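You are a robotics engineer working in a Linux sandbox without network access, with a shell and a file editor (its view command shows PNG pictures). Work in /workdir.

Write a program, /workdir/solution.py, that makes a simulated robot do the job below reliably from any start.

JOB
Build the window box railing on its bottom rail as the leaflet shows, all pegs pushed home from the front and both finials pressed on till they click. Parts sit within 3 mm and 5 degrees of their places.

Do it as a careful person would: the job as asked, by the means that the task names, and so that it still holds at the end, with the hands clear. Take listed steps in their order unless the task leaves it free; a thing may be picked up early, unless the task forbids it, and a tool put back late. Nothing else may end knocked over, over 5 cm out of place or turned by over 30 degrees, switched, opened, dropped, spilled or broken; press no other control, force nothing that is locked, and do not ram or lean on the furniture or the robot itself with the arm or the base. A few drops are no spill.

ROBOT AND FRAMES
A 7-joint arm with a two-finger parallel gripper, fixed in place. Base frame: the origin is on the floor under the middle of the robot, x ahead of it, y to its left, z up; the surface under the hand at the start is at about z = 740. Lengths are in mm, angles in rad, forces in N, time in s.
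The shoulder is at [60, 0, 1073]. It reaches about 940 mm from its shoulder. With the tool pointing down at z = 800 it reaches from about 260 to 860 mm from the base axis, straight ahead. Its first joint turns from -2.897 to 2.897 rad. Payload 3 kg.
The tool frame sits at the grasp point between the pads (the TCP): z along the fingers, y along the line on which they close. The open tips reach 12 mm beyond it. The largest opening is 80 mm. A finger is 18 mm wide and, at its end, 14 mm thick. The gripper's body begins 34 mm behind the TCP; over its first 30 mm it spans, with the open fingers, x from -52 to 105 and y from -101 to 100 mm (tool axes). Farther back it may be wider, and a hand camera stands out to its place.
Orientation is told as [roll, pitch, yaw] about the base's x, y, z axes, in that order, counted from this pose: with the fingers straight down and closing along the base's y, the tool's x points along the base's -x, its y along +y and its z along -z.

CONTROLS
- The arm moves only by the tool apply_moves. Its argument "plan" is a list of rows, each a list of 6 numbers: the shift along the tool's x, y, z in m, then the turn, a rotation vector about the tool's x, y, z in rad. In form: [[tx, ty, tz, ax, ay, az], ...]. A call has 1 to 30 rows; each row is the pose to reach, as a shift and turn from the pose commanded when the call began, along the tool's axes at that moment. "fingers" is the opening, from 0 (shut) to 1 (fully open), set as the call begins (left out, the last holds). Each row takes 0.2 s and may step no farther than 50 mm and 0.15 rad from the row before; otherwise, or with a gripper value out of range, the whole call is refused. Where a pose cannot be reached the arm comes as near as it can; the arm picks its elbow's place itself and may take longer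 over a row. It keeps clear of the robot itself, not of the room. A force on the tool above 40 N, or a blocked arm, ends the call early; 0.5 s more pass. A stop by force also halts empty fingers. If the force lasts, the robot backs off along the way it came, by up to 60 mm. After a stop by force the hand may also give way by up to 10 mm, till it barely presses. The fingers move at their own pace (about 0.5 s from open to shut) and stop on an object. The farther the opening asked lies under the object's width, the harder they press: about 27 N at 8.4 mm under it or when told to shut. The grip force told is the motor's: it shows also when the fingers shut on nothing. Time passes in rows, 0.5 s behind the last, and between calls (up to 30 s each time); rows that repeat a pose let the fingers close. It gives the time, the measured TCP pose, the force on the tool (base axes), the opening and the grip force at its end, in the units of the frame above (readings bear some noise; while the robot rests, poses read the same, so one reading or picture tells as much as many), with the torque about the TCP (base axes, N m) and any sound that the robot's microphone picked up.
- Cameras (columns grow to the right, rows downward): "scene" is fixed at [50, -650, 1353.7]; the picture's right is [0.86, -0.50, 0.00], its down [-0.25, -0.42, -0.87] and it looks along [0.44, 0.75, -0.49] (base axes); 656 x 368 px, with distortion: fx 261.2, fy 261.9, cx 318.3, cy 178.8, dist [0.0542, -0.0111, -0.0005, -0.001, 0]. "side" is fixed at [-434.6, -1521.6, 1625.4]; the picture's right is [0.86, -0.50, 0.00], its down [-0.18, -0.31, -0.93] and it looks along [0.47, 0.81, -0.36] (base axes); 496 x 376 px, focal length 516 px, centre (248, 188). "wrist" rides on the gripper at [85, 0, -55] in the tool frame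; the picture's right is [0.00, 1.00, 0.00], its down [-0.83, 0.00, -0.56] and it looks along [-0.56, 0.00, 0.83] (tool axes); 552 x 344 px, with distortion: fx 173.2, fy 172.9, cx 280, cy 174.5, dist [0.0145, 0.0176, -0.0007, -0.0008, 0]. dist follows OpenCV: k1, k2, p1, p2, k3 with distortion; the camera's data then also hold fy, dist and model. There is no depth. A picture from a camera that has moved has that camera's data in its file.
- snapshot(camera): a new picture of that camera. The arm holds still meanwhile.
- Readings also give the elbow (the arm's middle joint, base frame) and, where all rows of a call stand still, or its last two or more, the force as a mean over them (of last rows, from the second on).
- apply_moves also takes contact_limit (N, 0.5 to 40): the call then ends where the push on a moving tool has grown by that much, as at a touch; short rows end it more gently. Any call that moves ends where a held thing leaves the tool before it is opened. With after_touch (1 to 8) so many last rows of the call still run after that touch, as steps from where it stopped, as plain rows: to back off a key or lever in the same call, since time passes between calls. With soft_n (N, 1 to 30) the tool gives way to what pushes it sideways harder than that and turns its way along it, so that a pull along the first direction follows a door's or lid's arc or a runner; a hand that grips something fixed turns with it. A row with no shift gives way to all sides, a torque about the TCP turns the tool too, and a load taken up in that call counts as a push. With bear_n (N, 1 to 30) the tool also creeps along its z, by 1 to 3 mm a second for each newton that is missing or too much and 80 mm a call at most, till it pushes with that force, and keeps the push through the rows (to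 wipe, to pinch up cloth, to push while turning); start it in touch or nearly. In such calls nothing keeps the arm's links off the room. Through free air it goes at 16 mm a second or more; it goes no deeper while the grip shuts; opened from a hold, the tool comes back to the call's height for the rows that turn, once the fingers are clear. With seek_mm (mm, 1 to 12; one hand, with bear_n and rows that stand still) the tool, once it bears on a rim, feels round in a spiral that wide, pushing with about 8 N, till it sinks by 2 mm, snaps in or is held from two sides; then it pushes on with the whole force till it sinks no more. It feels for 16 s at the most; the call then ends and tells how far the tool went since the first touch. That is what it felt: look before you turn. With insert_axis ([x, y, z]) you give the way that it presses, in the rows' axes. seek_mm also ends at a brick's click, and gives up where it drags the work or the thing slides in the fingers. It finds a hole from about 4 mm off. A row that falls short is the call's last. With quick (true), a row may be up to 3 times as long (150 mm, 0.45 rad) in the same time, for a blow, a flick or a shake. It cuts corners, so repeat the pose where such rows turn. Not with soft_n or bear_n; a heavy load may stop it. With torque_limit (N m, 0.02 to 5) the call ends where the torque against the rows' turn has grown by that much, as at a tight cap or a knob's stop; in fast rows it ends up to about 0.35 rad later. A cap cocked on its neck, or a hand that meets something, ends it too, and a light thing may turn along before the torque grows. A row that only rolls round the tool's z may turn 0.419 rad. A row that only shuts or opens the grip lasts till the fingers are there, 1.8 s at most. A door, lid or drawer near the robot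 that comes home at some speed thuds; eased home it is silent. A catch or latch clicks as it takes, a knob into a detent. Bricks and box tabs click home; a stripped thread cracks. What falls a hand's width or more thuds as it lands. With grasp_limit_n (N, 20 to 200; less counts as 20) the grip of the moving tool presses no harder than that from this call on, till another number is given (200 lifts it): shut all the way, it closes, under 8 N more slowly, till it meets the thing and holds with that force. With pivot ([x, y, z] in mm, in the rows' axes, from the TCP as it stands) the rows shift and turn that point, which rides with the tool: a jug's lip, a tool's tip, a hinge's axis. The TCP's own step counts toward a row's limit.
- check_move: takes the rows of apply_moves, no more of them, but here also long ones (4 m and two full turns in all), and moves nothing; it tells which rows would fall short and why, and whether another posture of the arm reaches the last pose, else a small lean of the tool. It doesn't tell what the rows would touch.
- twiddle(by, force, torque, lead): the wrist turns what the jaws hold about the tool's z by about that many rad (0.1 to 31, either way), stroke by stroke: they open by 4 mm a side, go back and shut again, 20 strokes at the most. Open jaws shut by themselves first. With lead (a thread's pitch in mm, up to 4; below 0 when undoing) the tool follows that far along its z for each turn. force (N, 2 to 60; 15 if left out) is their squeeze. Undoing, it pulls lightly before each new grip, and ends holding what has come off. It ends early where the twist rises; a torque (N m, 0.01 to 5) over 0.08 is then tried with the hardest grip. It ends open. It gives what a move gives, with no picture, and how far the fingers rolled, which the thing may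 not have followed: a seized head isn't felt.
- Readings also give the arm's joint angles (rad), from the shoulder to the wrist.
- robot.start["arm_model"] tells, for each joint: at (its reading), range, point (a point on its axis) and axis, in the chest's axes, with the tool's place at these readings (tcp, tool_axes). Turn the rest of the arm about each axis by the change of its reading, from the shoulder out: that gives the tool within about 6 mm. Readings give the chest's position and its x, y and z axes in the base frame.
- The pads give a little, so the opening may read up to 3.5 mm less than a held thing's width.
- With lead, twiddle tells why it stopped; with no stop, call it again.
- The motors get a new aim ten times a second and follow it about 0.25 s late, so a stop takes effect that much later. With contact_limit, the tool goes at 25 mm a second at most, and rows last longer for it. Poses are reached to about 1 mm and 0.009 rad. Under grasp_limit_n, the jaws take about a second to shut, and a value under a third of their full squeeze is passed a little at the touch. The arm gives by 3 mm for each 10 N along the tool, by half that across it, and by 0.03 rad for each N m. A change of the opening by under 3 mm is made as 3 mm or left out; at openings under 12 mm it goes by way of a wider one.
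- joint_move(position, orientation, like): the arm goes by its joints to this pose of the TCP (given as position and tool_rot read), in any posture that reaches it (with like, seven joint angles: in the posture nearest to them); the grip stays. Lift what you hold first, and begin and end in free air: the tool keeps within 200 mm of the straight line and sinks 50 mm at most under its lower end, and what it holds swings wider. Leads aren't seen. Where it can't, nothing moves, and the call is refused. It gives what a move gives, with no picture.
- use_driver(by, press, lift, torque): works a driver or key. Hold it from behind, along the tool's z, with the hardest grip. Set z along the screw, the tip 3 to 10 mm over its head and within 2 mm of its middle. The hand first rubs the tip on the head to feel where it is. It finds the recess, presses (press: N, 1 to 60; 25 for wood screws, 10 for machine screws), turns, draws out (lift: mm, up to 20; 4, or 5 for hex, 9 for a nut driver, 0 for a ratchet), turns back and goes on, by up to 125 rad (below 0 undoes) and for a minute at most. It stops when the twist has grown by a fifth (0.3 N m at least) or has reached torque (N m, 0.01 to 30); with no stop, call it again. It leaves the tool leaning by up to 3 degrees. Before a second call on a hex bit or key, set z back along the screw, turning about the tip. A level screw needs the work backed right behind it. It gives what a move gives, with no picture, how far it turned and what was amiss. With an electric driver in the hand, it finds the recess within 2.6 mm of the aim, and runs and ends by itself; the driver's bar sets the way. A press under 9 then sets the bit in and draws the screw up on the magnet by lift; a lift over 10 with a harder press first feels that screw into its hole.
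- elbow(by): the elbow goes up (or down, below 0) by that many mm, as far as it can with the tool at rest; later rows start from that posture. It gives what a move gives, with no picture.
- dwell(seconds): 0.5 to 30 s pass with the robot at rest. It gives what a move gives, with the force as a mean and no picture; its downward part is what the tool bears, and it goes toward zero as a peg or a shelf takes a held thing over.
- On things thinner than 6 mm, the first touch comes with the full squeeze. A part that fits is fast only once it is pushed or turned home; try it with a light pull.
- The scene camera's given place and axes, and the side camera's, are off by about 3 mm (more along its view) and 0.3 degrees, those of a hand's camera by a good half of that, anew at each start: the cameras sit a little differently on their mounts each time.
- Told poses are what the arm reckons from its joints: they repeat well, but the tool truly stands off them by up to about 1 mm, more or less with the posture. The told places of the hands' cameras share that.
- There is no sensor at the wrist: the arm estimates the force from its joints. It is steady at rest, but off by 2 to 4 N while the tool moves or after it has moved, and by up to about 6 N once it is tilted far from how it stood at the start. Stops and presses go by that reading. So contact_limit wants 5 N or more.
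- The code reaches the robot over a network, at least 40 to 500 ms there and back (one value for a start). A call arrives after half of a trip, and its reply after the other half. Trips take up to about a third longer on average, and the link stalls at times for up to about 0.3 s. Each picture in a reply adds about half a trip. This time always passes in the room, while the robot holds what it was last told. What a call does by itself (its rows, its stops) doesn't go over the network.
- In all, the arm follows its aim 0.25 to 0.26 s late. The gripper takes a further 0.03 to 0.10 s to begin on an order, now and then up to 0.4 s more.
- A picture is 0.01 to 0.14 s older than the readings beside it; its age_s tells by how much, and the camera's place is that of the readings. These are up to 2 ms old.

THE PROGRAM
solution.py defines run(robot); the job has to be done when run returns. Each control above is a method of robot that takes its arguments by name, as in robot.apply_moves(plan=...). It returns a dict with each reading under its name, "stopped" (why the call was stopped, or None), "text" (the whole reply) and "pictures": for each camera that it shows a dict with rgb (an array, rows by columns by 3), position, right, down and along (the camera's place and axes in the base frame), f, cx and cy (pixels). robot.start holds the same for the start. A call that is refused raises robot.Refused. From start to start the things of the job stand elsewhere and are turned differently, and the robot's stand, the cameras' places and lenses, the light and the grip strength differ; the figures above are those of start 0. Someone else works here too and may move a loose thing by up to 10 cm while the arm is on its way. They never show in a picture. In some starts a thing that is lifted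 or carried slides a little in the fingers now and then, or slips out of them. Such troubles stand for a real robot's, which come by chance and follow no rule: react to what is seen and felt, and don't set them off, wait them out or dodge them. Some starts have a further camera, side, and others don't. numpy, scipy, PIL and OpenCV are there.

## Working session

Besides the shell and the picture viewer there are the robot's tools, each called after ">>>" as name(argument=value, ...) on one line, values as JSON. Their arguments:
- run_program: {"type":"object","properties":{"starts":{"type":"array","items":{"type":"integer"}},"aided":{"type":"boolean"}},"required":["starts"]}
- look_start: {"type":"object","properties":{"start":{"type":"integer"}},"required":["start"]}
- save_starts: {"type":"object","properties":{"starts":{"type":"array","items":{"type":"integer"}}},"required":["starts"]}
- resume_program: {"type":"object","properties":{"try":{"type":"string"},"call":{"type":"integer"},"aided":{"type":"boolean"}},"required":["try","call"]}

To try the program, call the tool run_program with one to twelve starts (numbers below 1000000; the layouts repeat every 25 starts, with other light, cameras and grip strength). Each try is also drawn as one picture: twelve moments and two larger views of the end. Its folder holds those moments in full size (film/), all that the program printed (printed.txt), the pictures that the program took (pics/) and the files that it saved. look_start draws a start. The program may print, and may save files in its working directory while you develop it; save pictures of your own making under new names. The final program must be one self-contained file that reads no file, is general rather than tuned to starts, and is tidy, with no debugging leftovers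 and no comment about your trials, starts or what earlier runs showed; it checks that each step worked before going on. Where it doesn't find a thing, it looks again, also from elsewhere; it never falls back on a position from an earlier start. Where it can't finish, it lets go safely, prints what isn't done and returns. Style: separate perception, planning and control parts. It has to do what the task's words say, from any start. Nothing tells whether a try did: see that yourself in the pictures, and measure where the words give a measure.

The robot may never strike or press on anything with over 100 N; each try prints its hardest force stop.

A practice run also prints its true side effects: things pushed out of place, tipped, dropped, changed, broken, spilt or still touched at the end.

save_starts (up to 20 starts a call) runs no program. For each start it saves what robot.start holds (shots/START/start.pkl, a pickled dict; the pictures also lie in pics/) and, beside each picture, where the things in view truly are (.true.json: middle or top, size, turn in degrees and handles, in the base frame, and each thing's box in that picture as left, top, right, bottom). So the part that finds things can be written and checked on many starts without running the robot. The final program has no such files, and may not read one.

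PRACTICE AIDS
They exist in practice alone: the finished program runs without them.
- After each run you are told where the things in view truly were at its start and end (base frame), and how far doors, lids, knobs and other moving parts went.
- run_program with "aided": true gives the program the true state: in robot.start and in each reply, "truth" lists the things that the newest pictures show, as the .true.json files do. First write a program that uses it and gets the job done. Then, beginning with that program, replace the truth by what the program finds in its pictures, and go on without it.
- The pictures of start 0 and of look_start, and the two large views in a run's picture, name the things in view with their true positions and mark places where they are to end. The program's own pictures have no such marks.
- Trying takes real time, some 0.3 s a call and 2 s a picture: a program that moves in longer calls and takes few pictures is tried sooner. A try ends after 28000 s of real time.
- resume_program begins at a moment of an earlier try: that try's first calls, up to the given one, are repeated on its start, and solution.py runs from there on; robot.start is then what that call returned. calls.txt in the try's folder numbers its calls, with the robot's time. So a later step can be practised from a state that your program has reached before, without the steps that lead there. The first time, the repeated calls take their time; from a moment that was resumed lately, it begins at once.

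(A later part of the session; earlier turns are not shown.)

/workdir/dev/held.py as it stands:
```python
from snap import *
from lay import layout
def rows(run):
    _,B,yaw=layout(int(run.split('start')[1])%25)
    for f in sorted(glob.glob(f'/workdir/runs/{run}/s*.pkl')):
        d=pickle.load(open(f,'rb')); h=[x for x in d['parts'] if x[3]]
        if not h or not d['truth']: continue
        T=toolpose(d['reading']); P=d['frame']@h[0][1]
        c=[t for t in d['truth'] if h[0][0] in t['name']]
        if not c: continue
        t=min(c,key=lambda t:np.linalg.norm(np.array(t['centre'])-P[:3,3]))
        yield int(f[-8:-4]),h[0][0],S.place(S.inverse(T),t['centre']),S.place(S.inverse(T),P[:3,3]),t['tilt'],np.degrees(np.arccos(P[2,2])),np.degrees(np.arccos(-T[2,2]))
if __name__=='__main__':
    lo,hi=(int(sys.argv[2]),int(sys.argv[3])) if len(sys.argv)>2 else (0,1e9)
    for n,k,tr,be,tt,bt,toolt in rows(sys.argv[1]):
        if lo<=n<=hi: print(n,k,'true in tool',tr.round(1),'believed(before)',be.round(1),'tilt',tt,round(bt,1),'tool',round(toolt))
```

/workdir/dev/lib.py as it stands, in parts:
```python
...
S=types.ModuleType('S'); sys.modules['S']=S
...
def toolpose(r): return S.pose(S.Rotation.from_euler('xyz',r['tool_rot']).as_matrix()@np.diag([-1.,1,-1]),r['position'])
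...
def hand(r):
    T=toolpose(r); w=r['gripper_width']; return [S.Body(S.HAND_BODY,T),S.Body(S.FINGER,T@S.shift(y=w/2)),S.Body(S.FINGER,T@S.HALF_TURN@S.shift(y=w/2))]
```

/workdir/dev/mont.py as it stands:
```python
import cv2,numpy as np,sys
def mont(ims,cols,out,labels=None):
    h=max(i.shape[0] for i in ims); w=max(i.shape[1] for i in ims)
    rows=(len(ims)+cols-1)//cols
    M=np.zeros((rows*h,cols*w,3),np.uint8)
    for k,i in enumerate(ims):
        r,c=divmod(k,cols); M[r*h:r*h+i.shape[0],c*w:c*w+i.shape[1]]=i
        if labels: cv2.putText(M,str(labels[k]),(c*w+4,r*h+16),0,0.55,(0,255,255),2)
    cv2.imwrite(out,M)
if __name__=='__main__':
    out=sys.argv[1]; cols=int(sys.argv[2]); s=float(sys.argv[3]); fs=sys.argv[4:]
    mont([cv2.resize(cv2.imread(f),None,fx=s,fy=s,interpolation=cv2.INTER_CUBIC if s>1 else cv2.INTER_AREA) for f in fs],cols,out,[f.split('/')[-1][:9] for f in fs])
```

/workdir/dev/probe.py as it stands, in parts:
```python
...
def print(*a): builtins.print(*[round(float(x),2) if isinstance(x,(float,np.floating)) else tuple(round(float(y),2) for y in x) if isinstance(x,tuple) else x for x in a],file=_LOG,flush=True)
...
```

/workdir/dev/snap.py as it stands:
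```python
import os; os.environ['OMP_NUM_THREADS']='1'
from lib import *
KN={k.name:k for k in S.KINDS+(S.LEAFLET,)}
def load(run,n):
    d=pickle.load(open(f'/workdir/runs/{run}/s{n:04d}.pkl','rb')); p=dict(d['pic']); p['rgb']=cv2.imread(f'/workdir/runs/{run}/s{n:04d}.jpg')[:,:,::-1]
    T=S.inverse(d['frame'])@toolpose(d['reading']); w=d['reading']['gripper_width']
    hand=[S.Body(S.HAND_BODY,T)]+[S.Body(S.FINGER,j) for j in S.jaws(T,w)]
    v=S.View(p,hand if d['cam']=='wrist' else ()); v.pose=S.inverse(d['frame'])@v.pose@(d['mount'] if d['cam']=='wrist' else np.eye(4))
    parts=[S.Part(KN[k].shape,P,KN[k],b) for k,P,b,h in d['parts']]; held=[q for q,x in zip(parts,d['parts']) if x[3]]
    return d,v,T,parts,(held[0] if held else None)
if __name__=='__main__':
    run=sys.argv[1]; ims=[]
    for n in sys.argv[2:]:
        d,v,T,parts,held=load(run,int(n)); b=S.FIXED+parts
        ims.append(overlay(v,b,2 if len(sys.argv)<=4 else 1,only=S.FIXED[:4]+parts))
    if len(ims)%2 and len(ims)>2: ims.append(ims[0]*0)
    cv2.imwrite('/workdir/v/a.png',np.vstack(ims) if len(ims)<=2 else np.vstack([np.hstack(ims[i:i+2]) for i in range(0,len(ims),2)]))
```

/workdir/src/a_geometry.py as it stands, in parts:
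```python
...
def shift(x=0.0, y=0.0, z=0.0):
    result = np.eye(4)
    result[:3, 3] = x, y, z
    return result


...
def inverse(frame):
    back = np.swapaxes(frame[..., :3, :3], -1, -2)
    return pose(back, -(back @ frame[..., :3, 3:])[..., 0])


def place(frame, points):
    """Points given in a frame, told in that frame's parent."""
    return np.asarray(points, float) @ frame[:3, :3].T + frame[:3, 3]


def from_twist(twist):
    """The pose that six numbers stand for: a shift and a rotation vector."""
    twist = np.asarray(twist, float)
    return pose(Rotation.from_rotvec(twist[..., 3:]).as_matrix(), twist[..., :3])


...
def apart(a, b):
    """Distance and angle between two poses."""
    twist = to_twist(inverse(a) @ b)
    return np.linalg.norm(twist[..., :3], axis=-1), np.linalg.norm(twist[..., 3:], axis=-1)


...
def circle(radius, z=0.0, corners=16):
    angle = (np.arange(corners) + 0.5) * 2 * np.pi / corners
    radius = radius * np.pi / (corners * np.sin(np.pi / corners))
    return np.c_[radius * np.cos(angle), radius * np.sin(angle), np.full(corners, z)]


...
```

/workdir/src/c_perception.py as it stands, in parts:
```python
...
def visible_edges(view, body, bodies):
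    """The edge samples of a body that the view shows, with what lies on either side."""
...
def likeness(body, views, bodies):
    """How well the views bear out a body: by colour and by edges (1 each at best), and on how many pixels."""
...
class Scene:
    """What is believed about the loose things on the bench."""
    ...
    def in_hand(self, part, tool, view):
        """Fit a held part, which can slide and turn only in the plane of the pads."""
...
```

```bash
cd /workdir; sed -n '/^class Backdrop/,/^class Scene/p' src/c_perception.py; sed -n '/^class Loft/,/^class Ball/p' src/a_geometry.py
```

```text
class Backdrop:
    """What the known bodies account for in some views, to score guesses at further things."""

    def __init__(self, views, bodies):
        self.views = views
        self.layers = [cast(list(bodies) + view.hand, view.eye, view.rays())[:2] for view in views]

    def add(self, body):
        for view, (depth, material) in zip(self.views, self.layers):
            numbers = view.pixels_round(body)
            reach, stuff, _ = cast([body], view.eye, view.rays(numbers))
            nearer = reach < depth[numbers]
            depth[numbers[nearer]], material[numbers[nearer]] = reach[nearer], stuff[nearer]

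    def gain(self, points, materials):
        """The gain from having these materials at these points: a mean over the views that show each."""
        total, count = 0, 1.5
        for view, (depth, backdrop) in zip(self.views, self.layers):
            pixels, distance = view.project(points)
            shown = view.holds(pixels) & (distance > 20)
            numbers = ((pixels[..., 1] + 0.5).astype(int) * view.size[0] + (pixels[..., 0] + 0.5).astype(int)) * shown
            behind = backdrop[numbers]
            shown &= (distance < depth[numbers]) & (behind != HAND)
            total = total + shown * view.gain(numbers, materials, behind)
            count = count + (shown & (behind != materials))
        return total / count

    def score(self, guesses, points, materials):
        placed = points @ np.swapaxes(guesses[..., :3, :3], -1, -2) + guesses[..., None, :3, 3]
        return self.gain(placed, materials).mean(-1)

    def best_poses(self, guesses, points, materials, spread, random):
        """Breed guesses at a pose, in ever fewer families, till the points in their materials gain the most."""
        families = guesses[:, None]
        for scale, count in zip(np.geomspace(1, 0.15, 20), np.geomspace(120, 3, 20).astype(int)):
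            scores = self.score(families, points, materials)
            order = np.argsort(-scores.max(1))[:count]
            best = families[order, scores.argmax(1)[order]]
            size = len(best), min(720 // count, 70), 6
            twists = random.normal(size=size) * spread * scale * random.random(size) ** 3
            twists[:, 0] = 0
            families = best[:, None] @ from_twist(twists.reshape(-1, 6)).reshape(*size[:2], 4, 4)
        return best, scores.max(1)[order]


def random_yaws(random, count):
    return turn(np.outer(random.uniform(-np.pi, np.pi, count), Z))


def locate_bench(views, height, random):
    """A first guess at the bench's pose, from the colours of what is fixed on it, and its score."""
    points, materials = bench_pattern(random, 330, 200)
    guesses = random_yaws(random, 30000)
    bearing = np.arctan2(guesses[:, 1, 0], guesses[:, 0, 0]) + random.uniform(-0.9, 0.9, len(guesses))
    distance = random.uniform(400, 850, len(guesses))
    guesses[:, :3, 3] = np.c_[distance * np.cos(bearing), distance * np.sin(bearing), np.full(len(guesses), height)]
    backdrop = Backdrop(views, [])
    scores = np.concatenate([backdrop.score(batch, points[::3], materials[::3]) for batch in np.array_split(guesses, 10)])
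    found, scores = backdrop.best_poses(guesses[np.argsort(-scores)[:1000]], points, materials,
                                        np.array([150, 150, 0, 0, 0, 0.4]), random)
    return found[0], scores[0]


def bench_pattern(random, count, margin):
    """Points on top of the bench and its fixtures, with their materials: as many of each material.

    They lie within a margin of a change of colour.
    """
    spots = np.stack(np.meshgrid(*map(np.arange, BENCH_LOW - 9, BENCH_HIGH - 80, (3, 3)), [0.0]), -1)[:, :, 0]
    eye = np.array([0.0, 0.0, 1e5])
    depth, material, _ = cast(FIXED + [Body(LEAFLET.shape, LEAFLET_PLACE)] * (margin > 50), eye, spots.reshape(-1, 3) - eye)
    colours, width = material.reshape(spots.shape[:2]), 1 + 2 * int(margin / 3)
    near = (ndimage.maximum_filter(colours, width) != ndimage.minimum_filter(colours, width)).ravel()
    chosen = np.concatenate([random.choice(np.flatnonzero(near & (material == stuff)), share * count // 9)
                             for stuff, share in ((GREEN, 3), (BROWN, 2), (TAN, 2), (PAPER, 1), (BLACK, 1))
                             if stuff in material])
    return eye + depth[chosen, None] * (spots.reshape(-1, 3)[chosen] - eye), material[chosen]


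def calibrate(views, bodies, mount=np.eye(4)):
    """Fit the views to the landmarks' edges: where the bench is, and how the camera sits on the hand.

    Each view is corrected in place. Gives the bench's pose in the frame that the views had, the
    camera's offset from its told pose, and the share of edge samples that match.
    """
    told = [view.pose @ inverse(mount) for view in views]
    spread = np.r_[30, 30, 10, 0.002, 0.002, 0.1, [1.5] * 3, [0.004] * 3, ([0.3] * 3 + [0.001] * 3) * len(views)]
    twists = np.zeros((2 + len(views), 6))
    twists[1] = to_twist(mount)
    for reach in (7, 5, 4, 3, 2, 2, 1.5, 1.5):
        system, offsets, matches = [np.diag(1 / spread)], [-twists.ravel() / spread], []
        for (k, view), landmark in itertools.product(enumerate(views), FIXED[:len(LANDMARKS)]):
            rows, offset, match = edge_equations(view, landmark, bodies, reach)
            block = np.zeros((len(rows), 2 + len(views), 6))
            block[:, 0] = rows
            block[:, 1] = block[:, 2 + k] = -rows @ twist_map(view.pose)
            system.append(block.reshape(len(rows), spread.size))
            offsets.append(offset)
            matches.append(match)
        twists += np.linalg.lstsq(np.vstack(system), np.concatenate(offsets), rcond=None)[0].reshape(-1, 6)
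        bench, mount, *errors = from_twist(twists)
        for view, first, error in zip(views, told, errors):
            view.pose = inverse(bench) @ first @ mount @ error
    for body in (body for view in views for body in view.hand):
        body.pose = inverse(bench) @ body.pose
    return bench, mount, np.concatenate(matches).mean()


def skin_points(shape, random, count=70):
    """Points just under a shape's surface, more of them toward its ends, with their materials."""
    low, high = shape.vertices.min(0), shape.vertices.max(0)
    shares = np.where(high - low > 100, random.beta(0.5, 0.5, (90 * count, 3)), random.random((90 * count, 3)))
    points = low + shares * (high - low)
    distances = np.array([solid.distance(points) for solid in shape.solids])
    skin = np.flatnonzero(abs(distances.min(0) + 1.5) < 1.2)[:count]
    return points[skin], np.array([solid.material for solid in shape.solids])[distances.argmin(0)[skin]]


def merit(body, guess, views, bodies, reach=2.5):
    """How well the colours and edges in the views bear out a body at a pose."""
    others = [other for other in bodies if other is not body]
    body = Body(body.shape, guess)
    match = np.concatenate([edge_equations(view, body, others, reach)[2] for view in views])
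    return support(body, views, others, most=1.0) + EDGE_WORTH * (match - 0.35).sum()


def settle(part, views, bodies, guesses=None):
    """Fit a part to the views, trying the poses that look much like the best of some guesses.

    Edges alone would not turn it end for end, slide it along its length or roll it over.
    """
    def fitted(guess):
        part.pose = guess
        fit(part, views, bodies)
        return part.pose

    def best(choices, reach=2.5):
        return max(choices, key=lambda guess: merit(part, guess, views, bodies, reach))

    found, results = best([fitted(guess) for guess in ([part.pose] if guesses is None else guesses)]), []
    ends = found, found @ part.kind.end_for_end
    for guess in [end for end in ends if end[2, 2] > -0.75] or ends:
        for changes in part.kind.lookalikes:
            guess = fitted(best(guess @ changes))
        results.append(fitted(guess))
    part.pose = best(results, 1.5)


def search(kind, backdrop, bodies, random):
    """The likeliest part of a kind among what the backdrop leaves unexplained."""
    points, materials = skin_points(kind.shape, random)
    spots = np.mgrid[-320:330:9, -470:490:9, 5:100:11].reshape(3, -1).T.astype(float)
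    gain = backdrop.gain(spots, kind.shape.solids[0].material)
    seeds = spots[random.choice(np.argsort(-gain)[:kind.shape.vertices.std(0).max().astype(int) * 12], 3000)]
    guesses = random_yaws(random, len(seeds)) @ np.array(kind.rests)[random.integers(len(kind.rests), size=len(seeds))]
    guesses[:, :3, 3] = seeds - (guesses[:, :3, :3] @ random.choice(points, len(seeds))[..., None])[..., 0]
    lowest = (guesses[:, 2, :3] @ kind.shape.vertices.T).min(1)
    guesses[:, 2, 3] = np.where(random.random(len(seeds)) < 0.5, -lowest, np.maximum(guesses[:, 2, 3], -lowest))
    size = np.linalg.norm(points, axis=1).max()
    spread = np.repeat([10 + size / 4, 0.1 + 30 / size], 3)
    found, _ = backdrop.best_poses(guesses, points, materials, spread, random)
    part = Part(kind.shape, found[0], kind)
    settle(part, backdrop.views, bodies, found)
    return part


def usual_places(kind):
    """For each place that is made for a kind of part, the poses that it may have there."""
    places = [[seat.backed(distance) for distance in np.arange(0, seat.short + 1, 4)] for seat in SEATS[kind]]
    return places + [[frame] for frame in TRAY_PLACES if kind is PEG]


def likeliest(kind, guesses, views, bodies):
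    """A part at the best of some poses that are each nearly right or quite wrong."""
    part = Part(kind.shape, guesses[0], kind)
    part.pose = max(guesses, key=lambda guess: merit(part, guess, views, bodies))
    fit(part, views, bodies, (1.5, 1.5, 1.5, 0.02, 0.02, 0.02), reaches=(2, 2, 1.5))
    return part


def boards_in_rack(backdrop, bodies):
    """The boards that stand in the rack, told by the colours of their tops."""
    boards = []
    for x, y in RACK_SLOTS:
        frame = shift(x, y, RACK_FLOOR + 78)
        top = place(frame, np.mgrid[0:1, -16:17:4, 62:75:4].reshape(3, -1).T)
        gains = [backdrop.gain(top, kind.shape.solids[0].material).mean() for kind in (HEART, FIR)]
        if max(gains) > 0.6:
            kind = (HEART, FIR)[np.argmax(gains)]
            boards.append(Part(kind.shape, frame, kind))
    for board in boards:
        fit(board, backdrop.views, bodies + boards, (2.0, 2.0, 0.5, 0.02, 0.04, 0.03), reaches=(2, 1.5))
    return boards


def find_leaflet(backdrop, bodies, random):
    """The leaflet, which stands somewhere behind the rail."""
    level = np.array([1.0, 1.0, 0.0, 0.0, 0.0, 0.003])
    guesses = LEAFLET_PLACE @ from_twist(random.normal(size=(1000, 6)) * 60 * level)
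    found, _ = backdrop.best_poses(guesses, *skin_points(LEAFLET.shape, random, 200), 60 * level, random)
    leaflet = Part(LEAFLET.shape, found[0], LEAFLET)
    fit(leaflet, backdrop.views, bodies, 20 * level + 1e-4, reaches=(7, 5, 4, 3, 2, 2))
    return leaflet


def likeness(body, views, bodies):
    """How well the views bear out a body: by colour and by edges (1 each at best), and on how many pixels."""
    gains, area = [], 0
    for view in views:
        numbers, material, _ = shown_pixels(view, body, bodies)
        inner = np.isin(numbers[:, None] + np.add.outer([-1, 1], [-view.size[0], view.size[0]]).ravel(), numbers).all(1)
        gains.append(np.minimum(view.gain(numbers[inner], material[inner], OTHER), 1.0))
        area += len(numbers)
    gains = np.concatenate(gains)
    match = np.concatenate([edge_equations(view, body, bodies, 2.5)[2] for view in views])
    return gains.sum() / (len(gains) + 1), match.sum() / (len(match) + 1), area


class Scene:
class Loft:
    """A convex solid that joins a stack of rings; its edges may be slightly rounded."""

    def __init__(self, rings, material, at=np.eye(4), rounding=0.0):
        rings = np.array([place(at, ring) for ring in rings])
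        levels, corners = rings.shape[:2]
        following = np.roll(rings, -1, 1)
        sides = unit(cross(following[:-1] - rings[:-1], rings[1:] - rings[:-1]))
        axis = at[:3, 2]
        self.material, self.rounding = material, rounding
        self.vertices = rings.reshape(-1, 3)
        self.normals = np.vstack([sides.reshape(-1, 3), -axis, axis])
        anchors = np.vstack([rings[:-1].reshape(-1, 3), rings[0, 0], rings[-1, 0]])
        self.offsets = (self.normals * anchors).sum(1)
        edges = []
        for level, k in itertools.product(range(levels), range(corners)):
            below = sides[level - 1, k] if level else -axis
            above = sides[level, k] if level < levels - 1 else axis
            edges.append((rings[level, k], following[level, k], below, above))
            if level < levels - 1:
                edges.append((rings[level, k], rings[level + 1, k], sides[level, k - 1], above))
        self.points, self.tangents, self.left, self.right = sample_edges(edges)
        self.sharp = (self.left * self.right).sum(1) < 0.5

    def distance(self, points):
        return (points @ self.normals.T - self.offsets).max(1)

    def hit(self, eye, rays):
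        """How far along each ray the solid is met; infinite where it is missed."""
        slope = self.normals @ rays.T
        slope[slope == 0] = 1e-12
        reach = (self.offsets - self.normals @ eye)[:, None] / slope
        enter = np.where(slope < 0, reach, 0).max(0)
        leave = np.where(slope > 0, reach, np.inf).min(0)
        return np.where(enter < leave, enter, np.inf)

    def edges(self, eye):
        """Edge samples: points, tangents, outward directions, kinds, and which face the eye."""
        sight = unit(eye - self.points)
        left, right = (sight * self.left).sum(1), (sight * self.right).sum(1)
        outline = (left > 0) != (right > 0)
        crease = self.sharp & (np.minimum(left, right) > 0.2)
        middle, across = unit(self.left + self.right), unit(cross(sight, self.tangents))
        grazed = across * np.sign((across * middle).sum(1, keepdims=True))
        inward = middle / (middle * self.left).sum(1, keepdims=True)
        points = self.points + self.rounding * (np.where(outline[:, None], grazed, middle) - inward)
        return points, self.tangents, middle, np.where(outline, OUTLINE, CREASE), outline | crease


class Ball:
```

```bash
cd /workdir/dev; cat > zoomheld.py <<'E'
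from snap import *
def crop(run,n,k=5,box=(235,30,325,260),draw=True):
    d,v,T,parts,held=load(run,n); x0,y0,x1,y1=box
    im=cv2.resize(v.rgb[y0:y1,x0:x1,::-1].astype(np.uint8),None,fx=k,fy=k,interpolation=cv2.INTER_CUBIC)
    im=np.clip(255*(im/255.)**0.7,0,255).astype(np.uint8)
    if draw:
        held.pose=held.pose
        e=S.visible_edges(v,held,S.FIXED+parts)
        for p,kind in zip(e['pixels'],e['kind']):
            cv2.circle(im,(int((p[0]-x0+.5)*k),int((p[1]-y0+.5)*k)),1,[(255,255,0),(255,0,255),(0,255,255)][kind%3],-1)
    return im[::-1,::-1]
if __name__=='__main__':
    ims=[crop(a.split(':')[0],int(a.split(':')[1]),4,(245,100,315,335)) for a in sys.argv[1:]]
    cv2.imwrite('/workdir/v/a.png',np.hstack(ims))
E
python zoomheld.py 009_start6:318 009_start6:684 009_start10:171 009_start6:635
```

```text
(no output)
```

View /workdir/v/a.png

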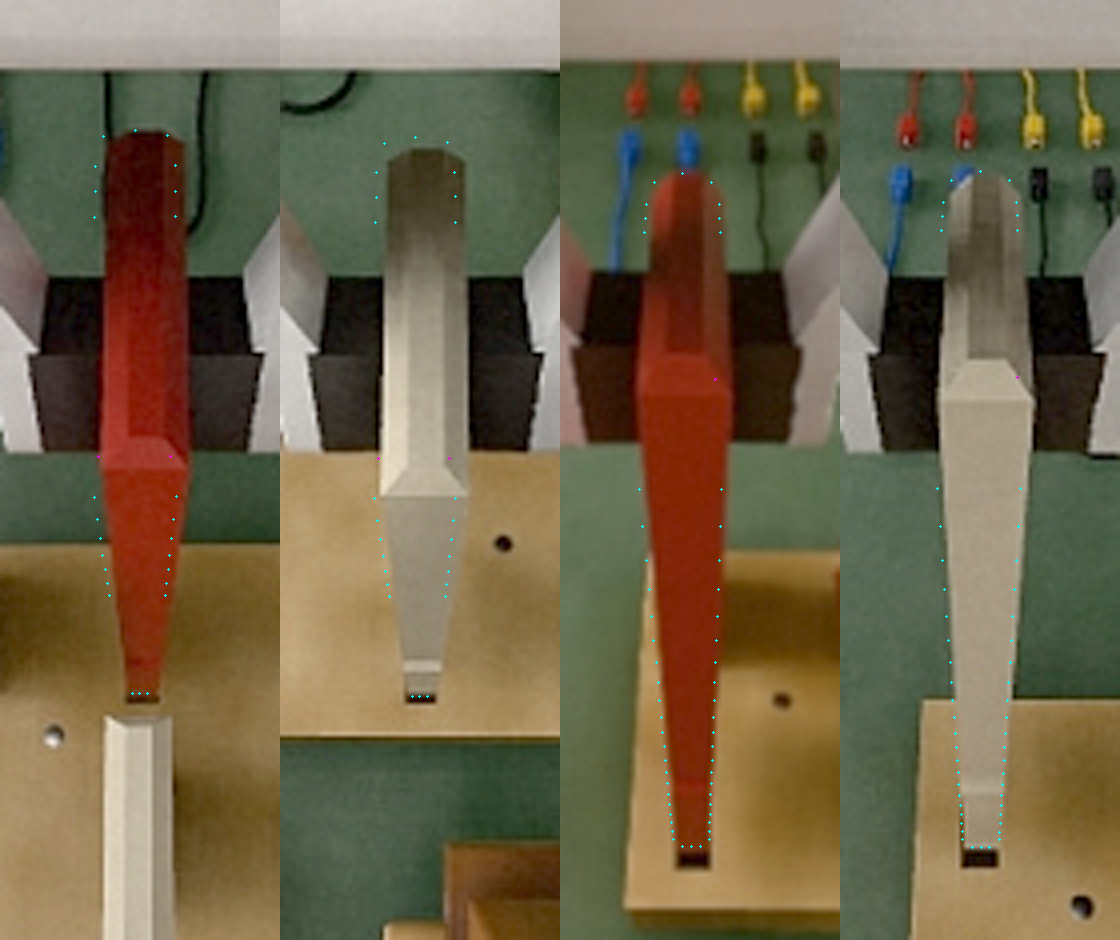

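```bash
cd /workdir; for s in 3 10; do awk '/^transfer peg/{n++} /^placed/{if(p)f=1} /^transfer/{p=($2=="peg");f=0} f&&(/contact/||/^press/)' runs/009_start$s/log.txt | sed "s/{'stops so far.*//; s/'contact_limit'/c/; s/'plan': //; s/w 0.0//; s/apply//; s/the force on the tool passed its limit//" | cut -c1-110 | head -44; done
```

```text
  # 127  201.2 {20, c: 10} [-65.1 195.9  48. ] F [-0.  1. -0.]   stopped in row 16:  
  # 128  203.7 {8, c: 10} [-57.8 195.6  49. ] F [-5.  1.  1.]   stopped in row 8:  
press 10 -1.3 0
  # 129  205.0 {4, c: 20} [-55.5 195.9  48.6] F [-16.  -1.   5.]    
press 20 -3.5 0
  # 130  206.2 {3, c: 30} [-53.7 196.1  48.9] F [-23.  -2.   7.]    
press 30 -5.4 0
  # 131  207.2 {2, c: 38} [-53.  196.2  49. ] F [-26.  -2.   8.]    
press 38 -6.1 0
pressed (0.28, 0.85, 0.01)
  # 191  300.0 {20, c: 10} [ -76.2 -209.6   50.3] F [0. 1. 0.]   stopped in row 9:  
  # 192  302.4 {14, c: 10} [ -62.8 -209.5   51.1] F [-1.  3. -1.]   stopped in row 9:  
  # 193  304.7 {8, c: 10} [ -55.8 -209.9   51.1] F [-6.  1.  1.]   stopped in row 8:  
press 10 -0.7 0
  # 194  306.1 {4, c: 20} [ -52.9 -209.7   51. ] F [-20.   0.   2.]    
press 20 -3.6 0
  # 195  307.3 {3, c: 30} [ -51.3 -209.9   51. ] F [-27.   1.   4.]    
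press 30 -5.2 0
  # 196  308.2 {2, c: 38} [ -50.4 -210.    51. ] F [-36.   1.   5.]    
press 38 -6.1 0
pressed (-0.81, 0.12, 0.0)
  # 405  603.3 {19, c: 10} [-45.5 201.2 208.2] F [-7.  1. -2.]    
press 10 -5.0 0
  # 406  604.3 {2, c: 20} [-45.2 202.2 207.8] F [-14.   1.  -1.]    
press 20 -5.2 0
  # 407  605.2 {2, c: 30} [-44.8 203.  207. ] F [-22.   1.   1.]    
press 30 -5.7 0
  # 408  606.2 {2, c: 38} [-44.5 203.4 206.6] F [-27.   1.   2.]    
press 38 -6.0 0
pressed (-1.48, 0.26, 0.01)
  # 439  651.6 {19, c: 10} [ -47.8 -200.1  206.2] F [-4.  1. -1.]   stopped in row 19:  
press 10 -4.3 0
  # 440  652.6 {2, c: 20} [ -47.  -200.6  206. ] F [-14.   1.  -1.]    
press 20 -5.1 0
  # 441  653.6 {2, c: 30} [ -46.7 -200.8  205.8] F [-20.   2.  -1.]    
press 30 -5.4 0
  # 442  654.6 {2, c: 38} [ -46.4 -200.5  205.1] F [-26.   1.   0.]    
press 38 -5.7 0
pressed (-0.9, 0.89, 0.01)
  # 107  177.6 {20, c: 10} [-74.5 195.9  48. ] F [-1.  0.  1.]   stopped in row 11:  
  # 108  180.8 {12, c: 10} [-58.3 195.6  48.5] F [-4. -3.  1.]   stopped in row 12:  
press 10 -0.8 0
  # 109  182.3 {4, c: 20} [-55.6 195.9  48.4] F [-17.  -5.   5.]    
press 20 -3.5 0
  # 110  183.8 {3, c: 30} [-53.4 195.9  48.4] F [-25.  -6.   6.]    
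press 30 -5.7 0
  # 111  184.8 {2, c: 38} [-52.9 196.   48.4] F [-27.  -6.   6.]    
press 38 -6.2 0
pressed (0.42, 0.38, 0.01)
  # 149  244.1 {20, c: 10} [ -82.2 -209.9   45.5] F [-3. -1.  0.]   stopped in row 6:  
  # 150  245.7 {17, c: 10} [ -79.9 -209.8   45. ] F [-2. -2. -0.]   stopped in row 5:  
  # 151  247.7 {16, c: 10} [ -70.3 -209.7   45.6] F [ 0. -1. -0.]   stopped in row 7:  
  # 152  250.4 {11, c: 10} [ -56.2 -209.8   45.6] F [-5.  0.  1.]   stopped in row 11:  
press 10 -0.3 0
  # 153  251.9 {4, c: 20} [ -53.5 -210.    45.5] F [-19.  -0.   6.]    
press 20 -3.0 0
  # 154  253.2 {3, c: 30} [ -51.6 -209.8   46.2] F [-27.   1.   7.]    
press 30 -4.9 0
  # 155  254.2 {2, c: 38} [ -50.3 -210.1   46. ] F [-32.   1.   8.]    
press 38 -6.2 0
pressed (-1.32, 0.86, 0.01)
  # 1670  2241.7 {19, c: 10} [-46.3 200.8 207.1] F [-3. -0. -2.]   stopped in row 19:  
press 10 -4.2 0
  # 1671  2242.7 {2, c: 20} [-45.6 201.3 206.8] F [-11.  -0.  -0.]    
press 20 -4.9 0
  # 1672  2243.8 {2, c: 30} [-45.2 201.5 206.8] F [-19.  -0.   0.]    
press 30 -5.3 0
  # 1673  2244.8 {2, c: 38} [-45.  202.  205.7] F [-24.  -1.  -0.]    
press 38 -5.5 0
pressed (-2.28, 0.89, 0.01)
  # 1704  2289.8 {19, c: 10} [ -46.6 -202.5  206.6] F [-4. -1. -0.]   stopped in row 19:  
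press 10 -3.8 0
  # 1705  2291.0 {3, c: 20} [ -45.8 -202.3  206. ] F [-13.  -1.   0.]    
press 20 -4.6 0
  # 1706  2292.1 {2, c: 30} [ -45.4 -202.8  205.8] F [-22.  -0.   0.]    
press 30 -5.0 0
  # 1707  2293.1 {2, c: 38} [ -45.  -202.   204.1] F [-32.  -0.  -0.]    
press 38 -5.4 0
pressed (-1.23, 0.57, 0.01)
```

```bash
cd /workdir; sed -n '/^def sample_edges/,/^class Loft/p;/^class Ball/,/^class Boxes/p' src/a_geometry.py; cat dev/lib.py | head -40
```

```text
def sample_edges(edges):
    """Points along (start, end, ...) edges, with their directions and further data."""
    rows = []
    for start, end, *data in edges:
        length = np.linalg.norm(end - start)
        count = int(np.clip(length / 3.1, 1, 6 + length / 9.1))
        rows += [(start + (end - start) * (i + 1) / (count + 1), unit(end - start), *data)
                 for i in range(count)]
    return [np.array(column) for column in zip(*rows)]


class Loft:
class Ball:
    """A sphere, with the same methods as a Loft."""

    def __init__(self, radius, centre, material):
        self.radius, self.centre, self.material = radius, np.array(centre, float), material
        self.vertices = self.centre + radius * np.vstack([np.eye(3), -np.eye(3)])

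    def distance(self, points):
        return np.linalg.norm(points - self.centre, axis=1) - self.radius

    def hit(self, eye, rays):
        offset = self.centre - eye
        along, square = rays @ offset, (rays * rays).sum(1)
        root = along ** 2 - square * (offset @ offset - self.radius ** 2)
        return np.where((root > 0) & (along > 0), (along - np.sqrt(abs(root))) / square, np.inf)

    def edges(self, eye):
        sight = unit(eye - self.centre)
        sine = min(self.radius / np.linalg.norm(eye - self.centre), 1.0)
        side = unit(cross(sight, np.eye(3)[np.argmin(abs(sight))]))
        ring = unit(circle(1.0, corners=32)) @ np.array([side, cross(sight, side), sight])
        outward = sine * sight + np.sqrt(1 - sine ** 2) * ring
        return (self.centre + self.radius * outward, cross(sight, ring), outward,
                np.full(len(ring), OUTLINE), np.ones(len(ring), bool))


class Opening:
    """The rim of a hole in a flat face, which looks along the z of its pose."""

    def __init__(self, ring, material, at):
        ring = place(at, ring)
        self.material, self.normal = material, at[:3, 2]
        self.points, self.tangents = sample_edges(zip(ring, np.roll(ring, -1, 0)))

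    def edges(self, eye):
        facing = unit(eye - self.points) @ self.normal > 0.3
        return (self.points, self.tangents, cross(self.normal, self.tangents),
                np.full(len(facing), RIM), facing)


def brick(low, high, material, rounding=0.0):
    """A solid box between two corners."""
    half, middle = (np.array(high) - low) / 2, (np.array(high) + low) / 2
    return Loft([rectangle(*half[:2], -half[2]), rectangle(*half)], material, shift(*middle), rounding)


class Shape:
    """What a thing looks like: convex solids, and the openings in their faces."""

    def __init__(self, solids, openings=()):
        self.solids, self.openings = list(solids), list(openings)
        self.vertices = np.vstack([solid.vertices for solid in self.solids])
        self.bounds = brick(self.vertices.min(0), self.vertices.max(0), None)

    def hit(self, eye, rays):
        """How far along each ray the shape is met, and on which material."""
        depth, material = np.full(len(rays), np.inf), np.zeros(len(rays), int)
        near = np.flatnonzero(np.isfinite(self.bounds.hit(eye, rays)))
        for solid in self.solids if len(near) else ():
            reach = solid.hit(eye, rays[near])
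            nearer = reach < depth[near]
            depth[near[nearer]], material[near[nearer]] = reach[nearer], solid.material
        return depth, material

    def edges(self, eye):
        """Edge samples that face the eye: points, tangents, outward ways, kinds, materials."""
        rows = []
        for item in self.solids + self.openings:
            *data, shown = item.edges(eye)
            if item in self.solids:
                for other in self.solids:
                    if other is not item:
                        shown = shown & (other.distance(data[0]) > 0.3)
            rows.append([column[shown] for column in data] + [np.full(shown.sum(), item.material)])
        return [np.concatenate(column) for column in zip(*rows)]


class Table:
    """For dataclasses whose fields are arrays of one length: they are indexed and joined row by row."""

    def __bool__(self):
        return True

    def __len__(self):
        return len(next(iter(vars(self).values())))

    def __getitem__(self, index):
        return type(self)(*(column[index] for column in vars(self).values()))

    def __add__(self, other):
        return type(self)(*map(np.concatenate, zip(vars(self).values(), vars(other).values())))


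@dataclass
class Boxes(Table):
import glob,pickle,sys,types,numpy as np,cv2
sys.path.insert(0,'/workdir/dev')
from mont import mont
S=types.ModuleType('S'); sys.modules['S']=S
for f in sorted(glob.glob('/workdir/src/*.py')): exec(compile(open(f).read(),f,'exec'),S.__dict__)
np.set_printoptions(precision=2,suppress=True,linewidth=170)
def toolpose(r): return S.pose(S.Rotation.from_euler('xyz',r['tool_rot']).as_matrix()@np.diag([-1.,1,-1]),r['position'])
def overlay(view,bodies,s=3,only=None,crop=None):
    im=cv2.resize(view.rgb[:,:,::-1].astype(np.uint8),None,fx=s,fy=s,interpolation=cv2.INTER_CUBIC)
    for b in (only or bodies):
        e=S.visible_edges(view,b,bodies)
        for p,k in zip(e['pixels'],e['kind']): cv2.circle(im,tuple(np.int32(np.round((p+.5)*s-.5))),1,[(255,255,0),(255,0,255),(0,255,255)][k],-1)
    if crop is not None:
        c=np.int32((view.project(np.array(crop[0],float))[0]+.5)*s); w,h=crop[1:]
        im=cv2.getRectSubPix(im,(w,h),(float(np.clip(c[0],0,im.shape[1]-1)),float(np.clip(c[1],0,im.shape[0]-1))))
    return im[::-1,::-1].copy() if view.hand else im
def hand(r):
    T=toolpose(r); w=r['gripper_width']; return [S.Body(S.HAND_BODY,T),S.Body(S.FINGER,T@S.shift(y=w/2)),S.Body(S.FINGER,T@S.HALF_TURN@S.shift(y=w/2))]
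```

```bash
cd /workdir/dev; cat > t_hand.py <<'E'
from held import *
import re,time,collections
def dataset(runs):
    out=[]
    for run in runs:
        L={int(m.group(1)):l for l in open(f'/workdir/runs/{run}/log.txt') if (m:=re.match(r'  # (\d+)',l))}
        prev=None; k=0
        for r in rows(run):
            new=not prev or any('fingers' in L.get(k,'') for k in range(prev[0],r[0]))
            if new:
                d=pickle.load(open(f'/workdir/runs/{run}/s{r[0]:04d}.pkl','rb')); T=S.inverse(d['frame'])@toolpose(d['reading'])
                grip=S.inverse(T)@[x for x in d['parts'] if x[3]][0][1]; first=r; good=np.linalg.norm(r[2]-r[3])<2.8; k=0
                t0=r[4]
            if any('passed' in L.get(j,'') for j in range(first[0],r[0])) or np.linalg.norm(r[2]-first[2])>2.2: good=False
            k+=1
            if good and k<=3: out.append((run,r[0],r[1],grip,k))
            prev=r
    return out
TIP={'post':[0,0,-100],'peg':[30,0,0],'heart board':[0,0,-78],'fir board':[0,0,-78],'top rail':[0,200,0],'finial':[0,0,-24]}
def get():
    runs=sorted(os.path.basename(x) for x in glob.glob('/workdir/runs/0[0-9][0-9]_start*') if int(os.path.basename(x)[:3])>=9 and os.path.exists(x+'/log.txt'))
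    f='/workdir/dev/hand.pkl'; old=pickle.load(open(f,'rb')) if os.path.exists(f) else ([],[])
    new=[r for r in runs if r not in old[0]]
    if new: old=(runs,old[1]+dataset(new)); pickle.dump(old,open(f,'wb'))
    return old[1]
if __name__=='__main__':
    res=collections.defaultdict(list); rng=np.random.default_rng(0); amp=float(sys.argv[1]); only=sys.argv[2] if len(sys.argv)>2 else ''; t0=time.time()
    for run,n,name,grip,k in get():
        if only not in name: continue
        d,v,T,parts,held=load(run,n); sc=S.Scene(np.random.default_rng(1)); sc.parts=parts
        g=T[2,:3]*[1,0,1]; tw=np.r_[g*rng.uniform(0,8)*rng.integers(2),0,rng.uniform(-.2,.2)*rng.integers(2),0]*amp
        if name=='top rail': tw[4]*=.3
        held.pose=T@S.shift(z=4)@S.from_twist(tw)@S.shift(z=-4)@grip; e0=S.place(S.inverse(T)@held.pose,TIP[name])-S.place(grip,TIP[name])
        ok=sc.in_hand(held,T,v)
        e=(S.inverse(T)@held.pose)[:3]@np.r_[TIP[name],1]-S.place(grip,TIP[name]); e=S.inverse(grip)[:3,:3]@e; e0=S.inverse(grip)[:3,:3]@e0
        side=np.linalg.norm(e[1:] if name=='peg' else e[:2]); ang=S.apart(T@grip,held.pose)[1]*(name!='finial')
        res[name[-5:]].append((side,abs(e[0 if name=='peg' else 2]),ang))
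        if side>1.8 or abs(e).max()>3.5 or ok is False: print(run,n,name,k,'from',e0.round(1),'err',e.round(1),round(ang,3),ok,np.round(S.likeness(held,[v],sc.bodies),2))
    for name,r in res.items(): print(name,len(r),'side,along,angle median',np.median(r,0),'p90',np.percentile(r,90,axis=0),'max',np.max(r,0))
    print(time.time()-t0)
E
python t_hand.py 0
```

```text
009_start1 208 peg 2 from [ 0.  0. -0.] err [3.6 0.2 1. ] 0.061 None [  0.88   0.71 753.  ]
009_start1 314 heart board 1 from [-0.  0.  0.] err [-0.   1.9 -0.1] 0.012 None [   0.85    0.89 2221.  ]
009_start1 492 heart board 2 from [ 0. -0.  0.] err [-0.7  2.2  0.4] 0.016 None [   0.83    0.92 2784.  ]
009_start1 497 heart board 3 from [ 0. -0.  0.] err [-0.3  2.1  0.2] 0.015 None [   0.83    0.92 2781.  ]
009_start10 73 post 2 from [-0.  0.  0.] err [-0.2  4.2 -2.2] 0.035 None [   0.96    0.66 5391.  ]
009_start10 133 peg 2 from [ 0. -0. -0.] err [ 3.8 -1.   2.9] 0.078 None [  0.87   0.73 783.  ]
009_start10 176 heart board 2 from [-0.  0.  0.] err [ 0.   3.7 -2.2] 0.007 None [   0.98    0.58 1411.  ]
009_start10 670 fir board 1 from [0. 0. 0.] err [ 0.7 -5.2 -3.6] 0.082 None [   0.93    0.72 2318.  ]
009_start10 1631 top rail 1 from [ 0.  0. -0.] err [-2.  -0.  -0.3] 0.008 None [    0.99     0.76 38684.  ]
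009_start3 77 post 2 from [0. 0. 0.] err [-2.3  0.7 -0.4] 0.009 None [    0.89     0.7  14675.  ]
009_start3 99 peg 1 from [-0. -0.  0.] err [2.5 1.3 4.2] 0.051 None [   0.73    0.78 1945.  ]
009_start3 348 fir board 2 from [0. 0. 0.] err [ 0.5 -7.4 -1.4] 0.074 None [   0.35    0.62 1954.  ]
009_start6 296 heart board 1 from [-0.  0.  0.] err [ 1.2 -1.3 -0.3] 0.017 None [   0.92    0.62 2353.  ]
009_start6 318 heart board 1 from [0. 0. 0.] err [-0.1 14.1 -8.6] 0.028 None [   0.98    0.49 1961.  ]
009_start6 612 fir board 1 from [-0. -0. -0.] err [ 1.3 -1.3  0.3] 0.012 None [   0.86    0.65 2441.  ]
009_start6 684 fir board 1 from [ 0.  0. -0.] err [ 0.3 -2.  -4.9] 0.049 None [   0.69    0.49 2081.  ]
009_start6 855 top rail 1 from [-0.  0.  0.] err [-2.8 -0.  -1.7] 0.018 None [    0.92     0.53 38658.  ]
009_start6 859 top rail 2 from [ 0.  0. -0.] err [-2.5 -0.  -0.5] 0.012 None [    0.63     0.53 38514.  ]
post 17 side,along,angle median [0.84 0.5  0.01] p90 [1.84 0.99 0.01] max [4.17 2.24 0.03]
peg 35 side,along,angle median [0.5  0.17 0.01] p90 [1.29 0.64 0.02] max [4.42 3.81 0.08]
board 70 side,along,angle median [0.73 0.18 0.  ] p90 [1.88 0.53 0.02] max [14.08  8.58  0.08]
 rail 8 side,along,angle median [1.39 0.28 0.01] p90 [2.63 0.86 0.01] max [2.82 1.67 0.02]
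inial 14 side,along,angle median [0.33 0.41 0.  ] p90 [0.61 1.03 0.  ] max [1.13 1.66 0.  ]
29.024450063705444
```

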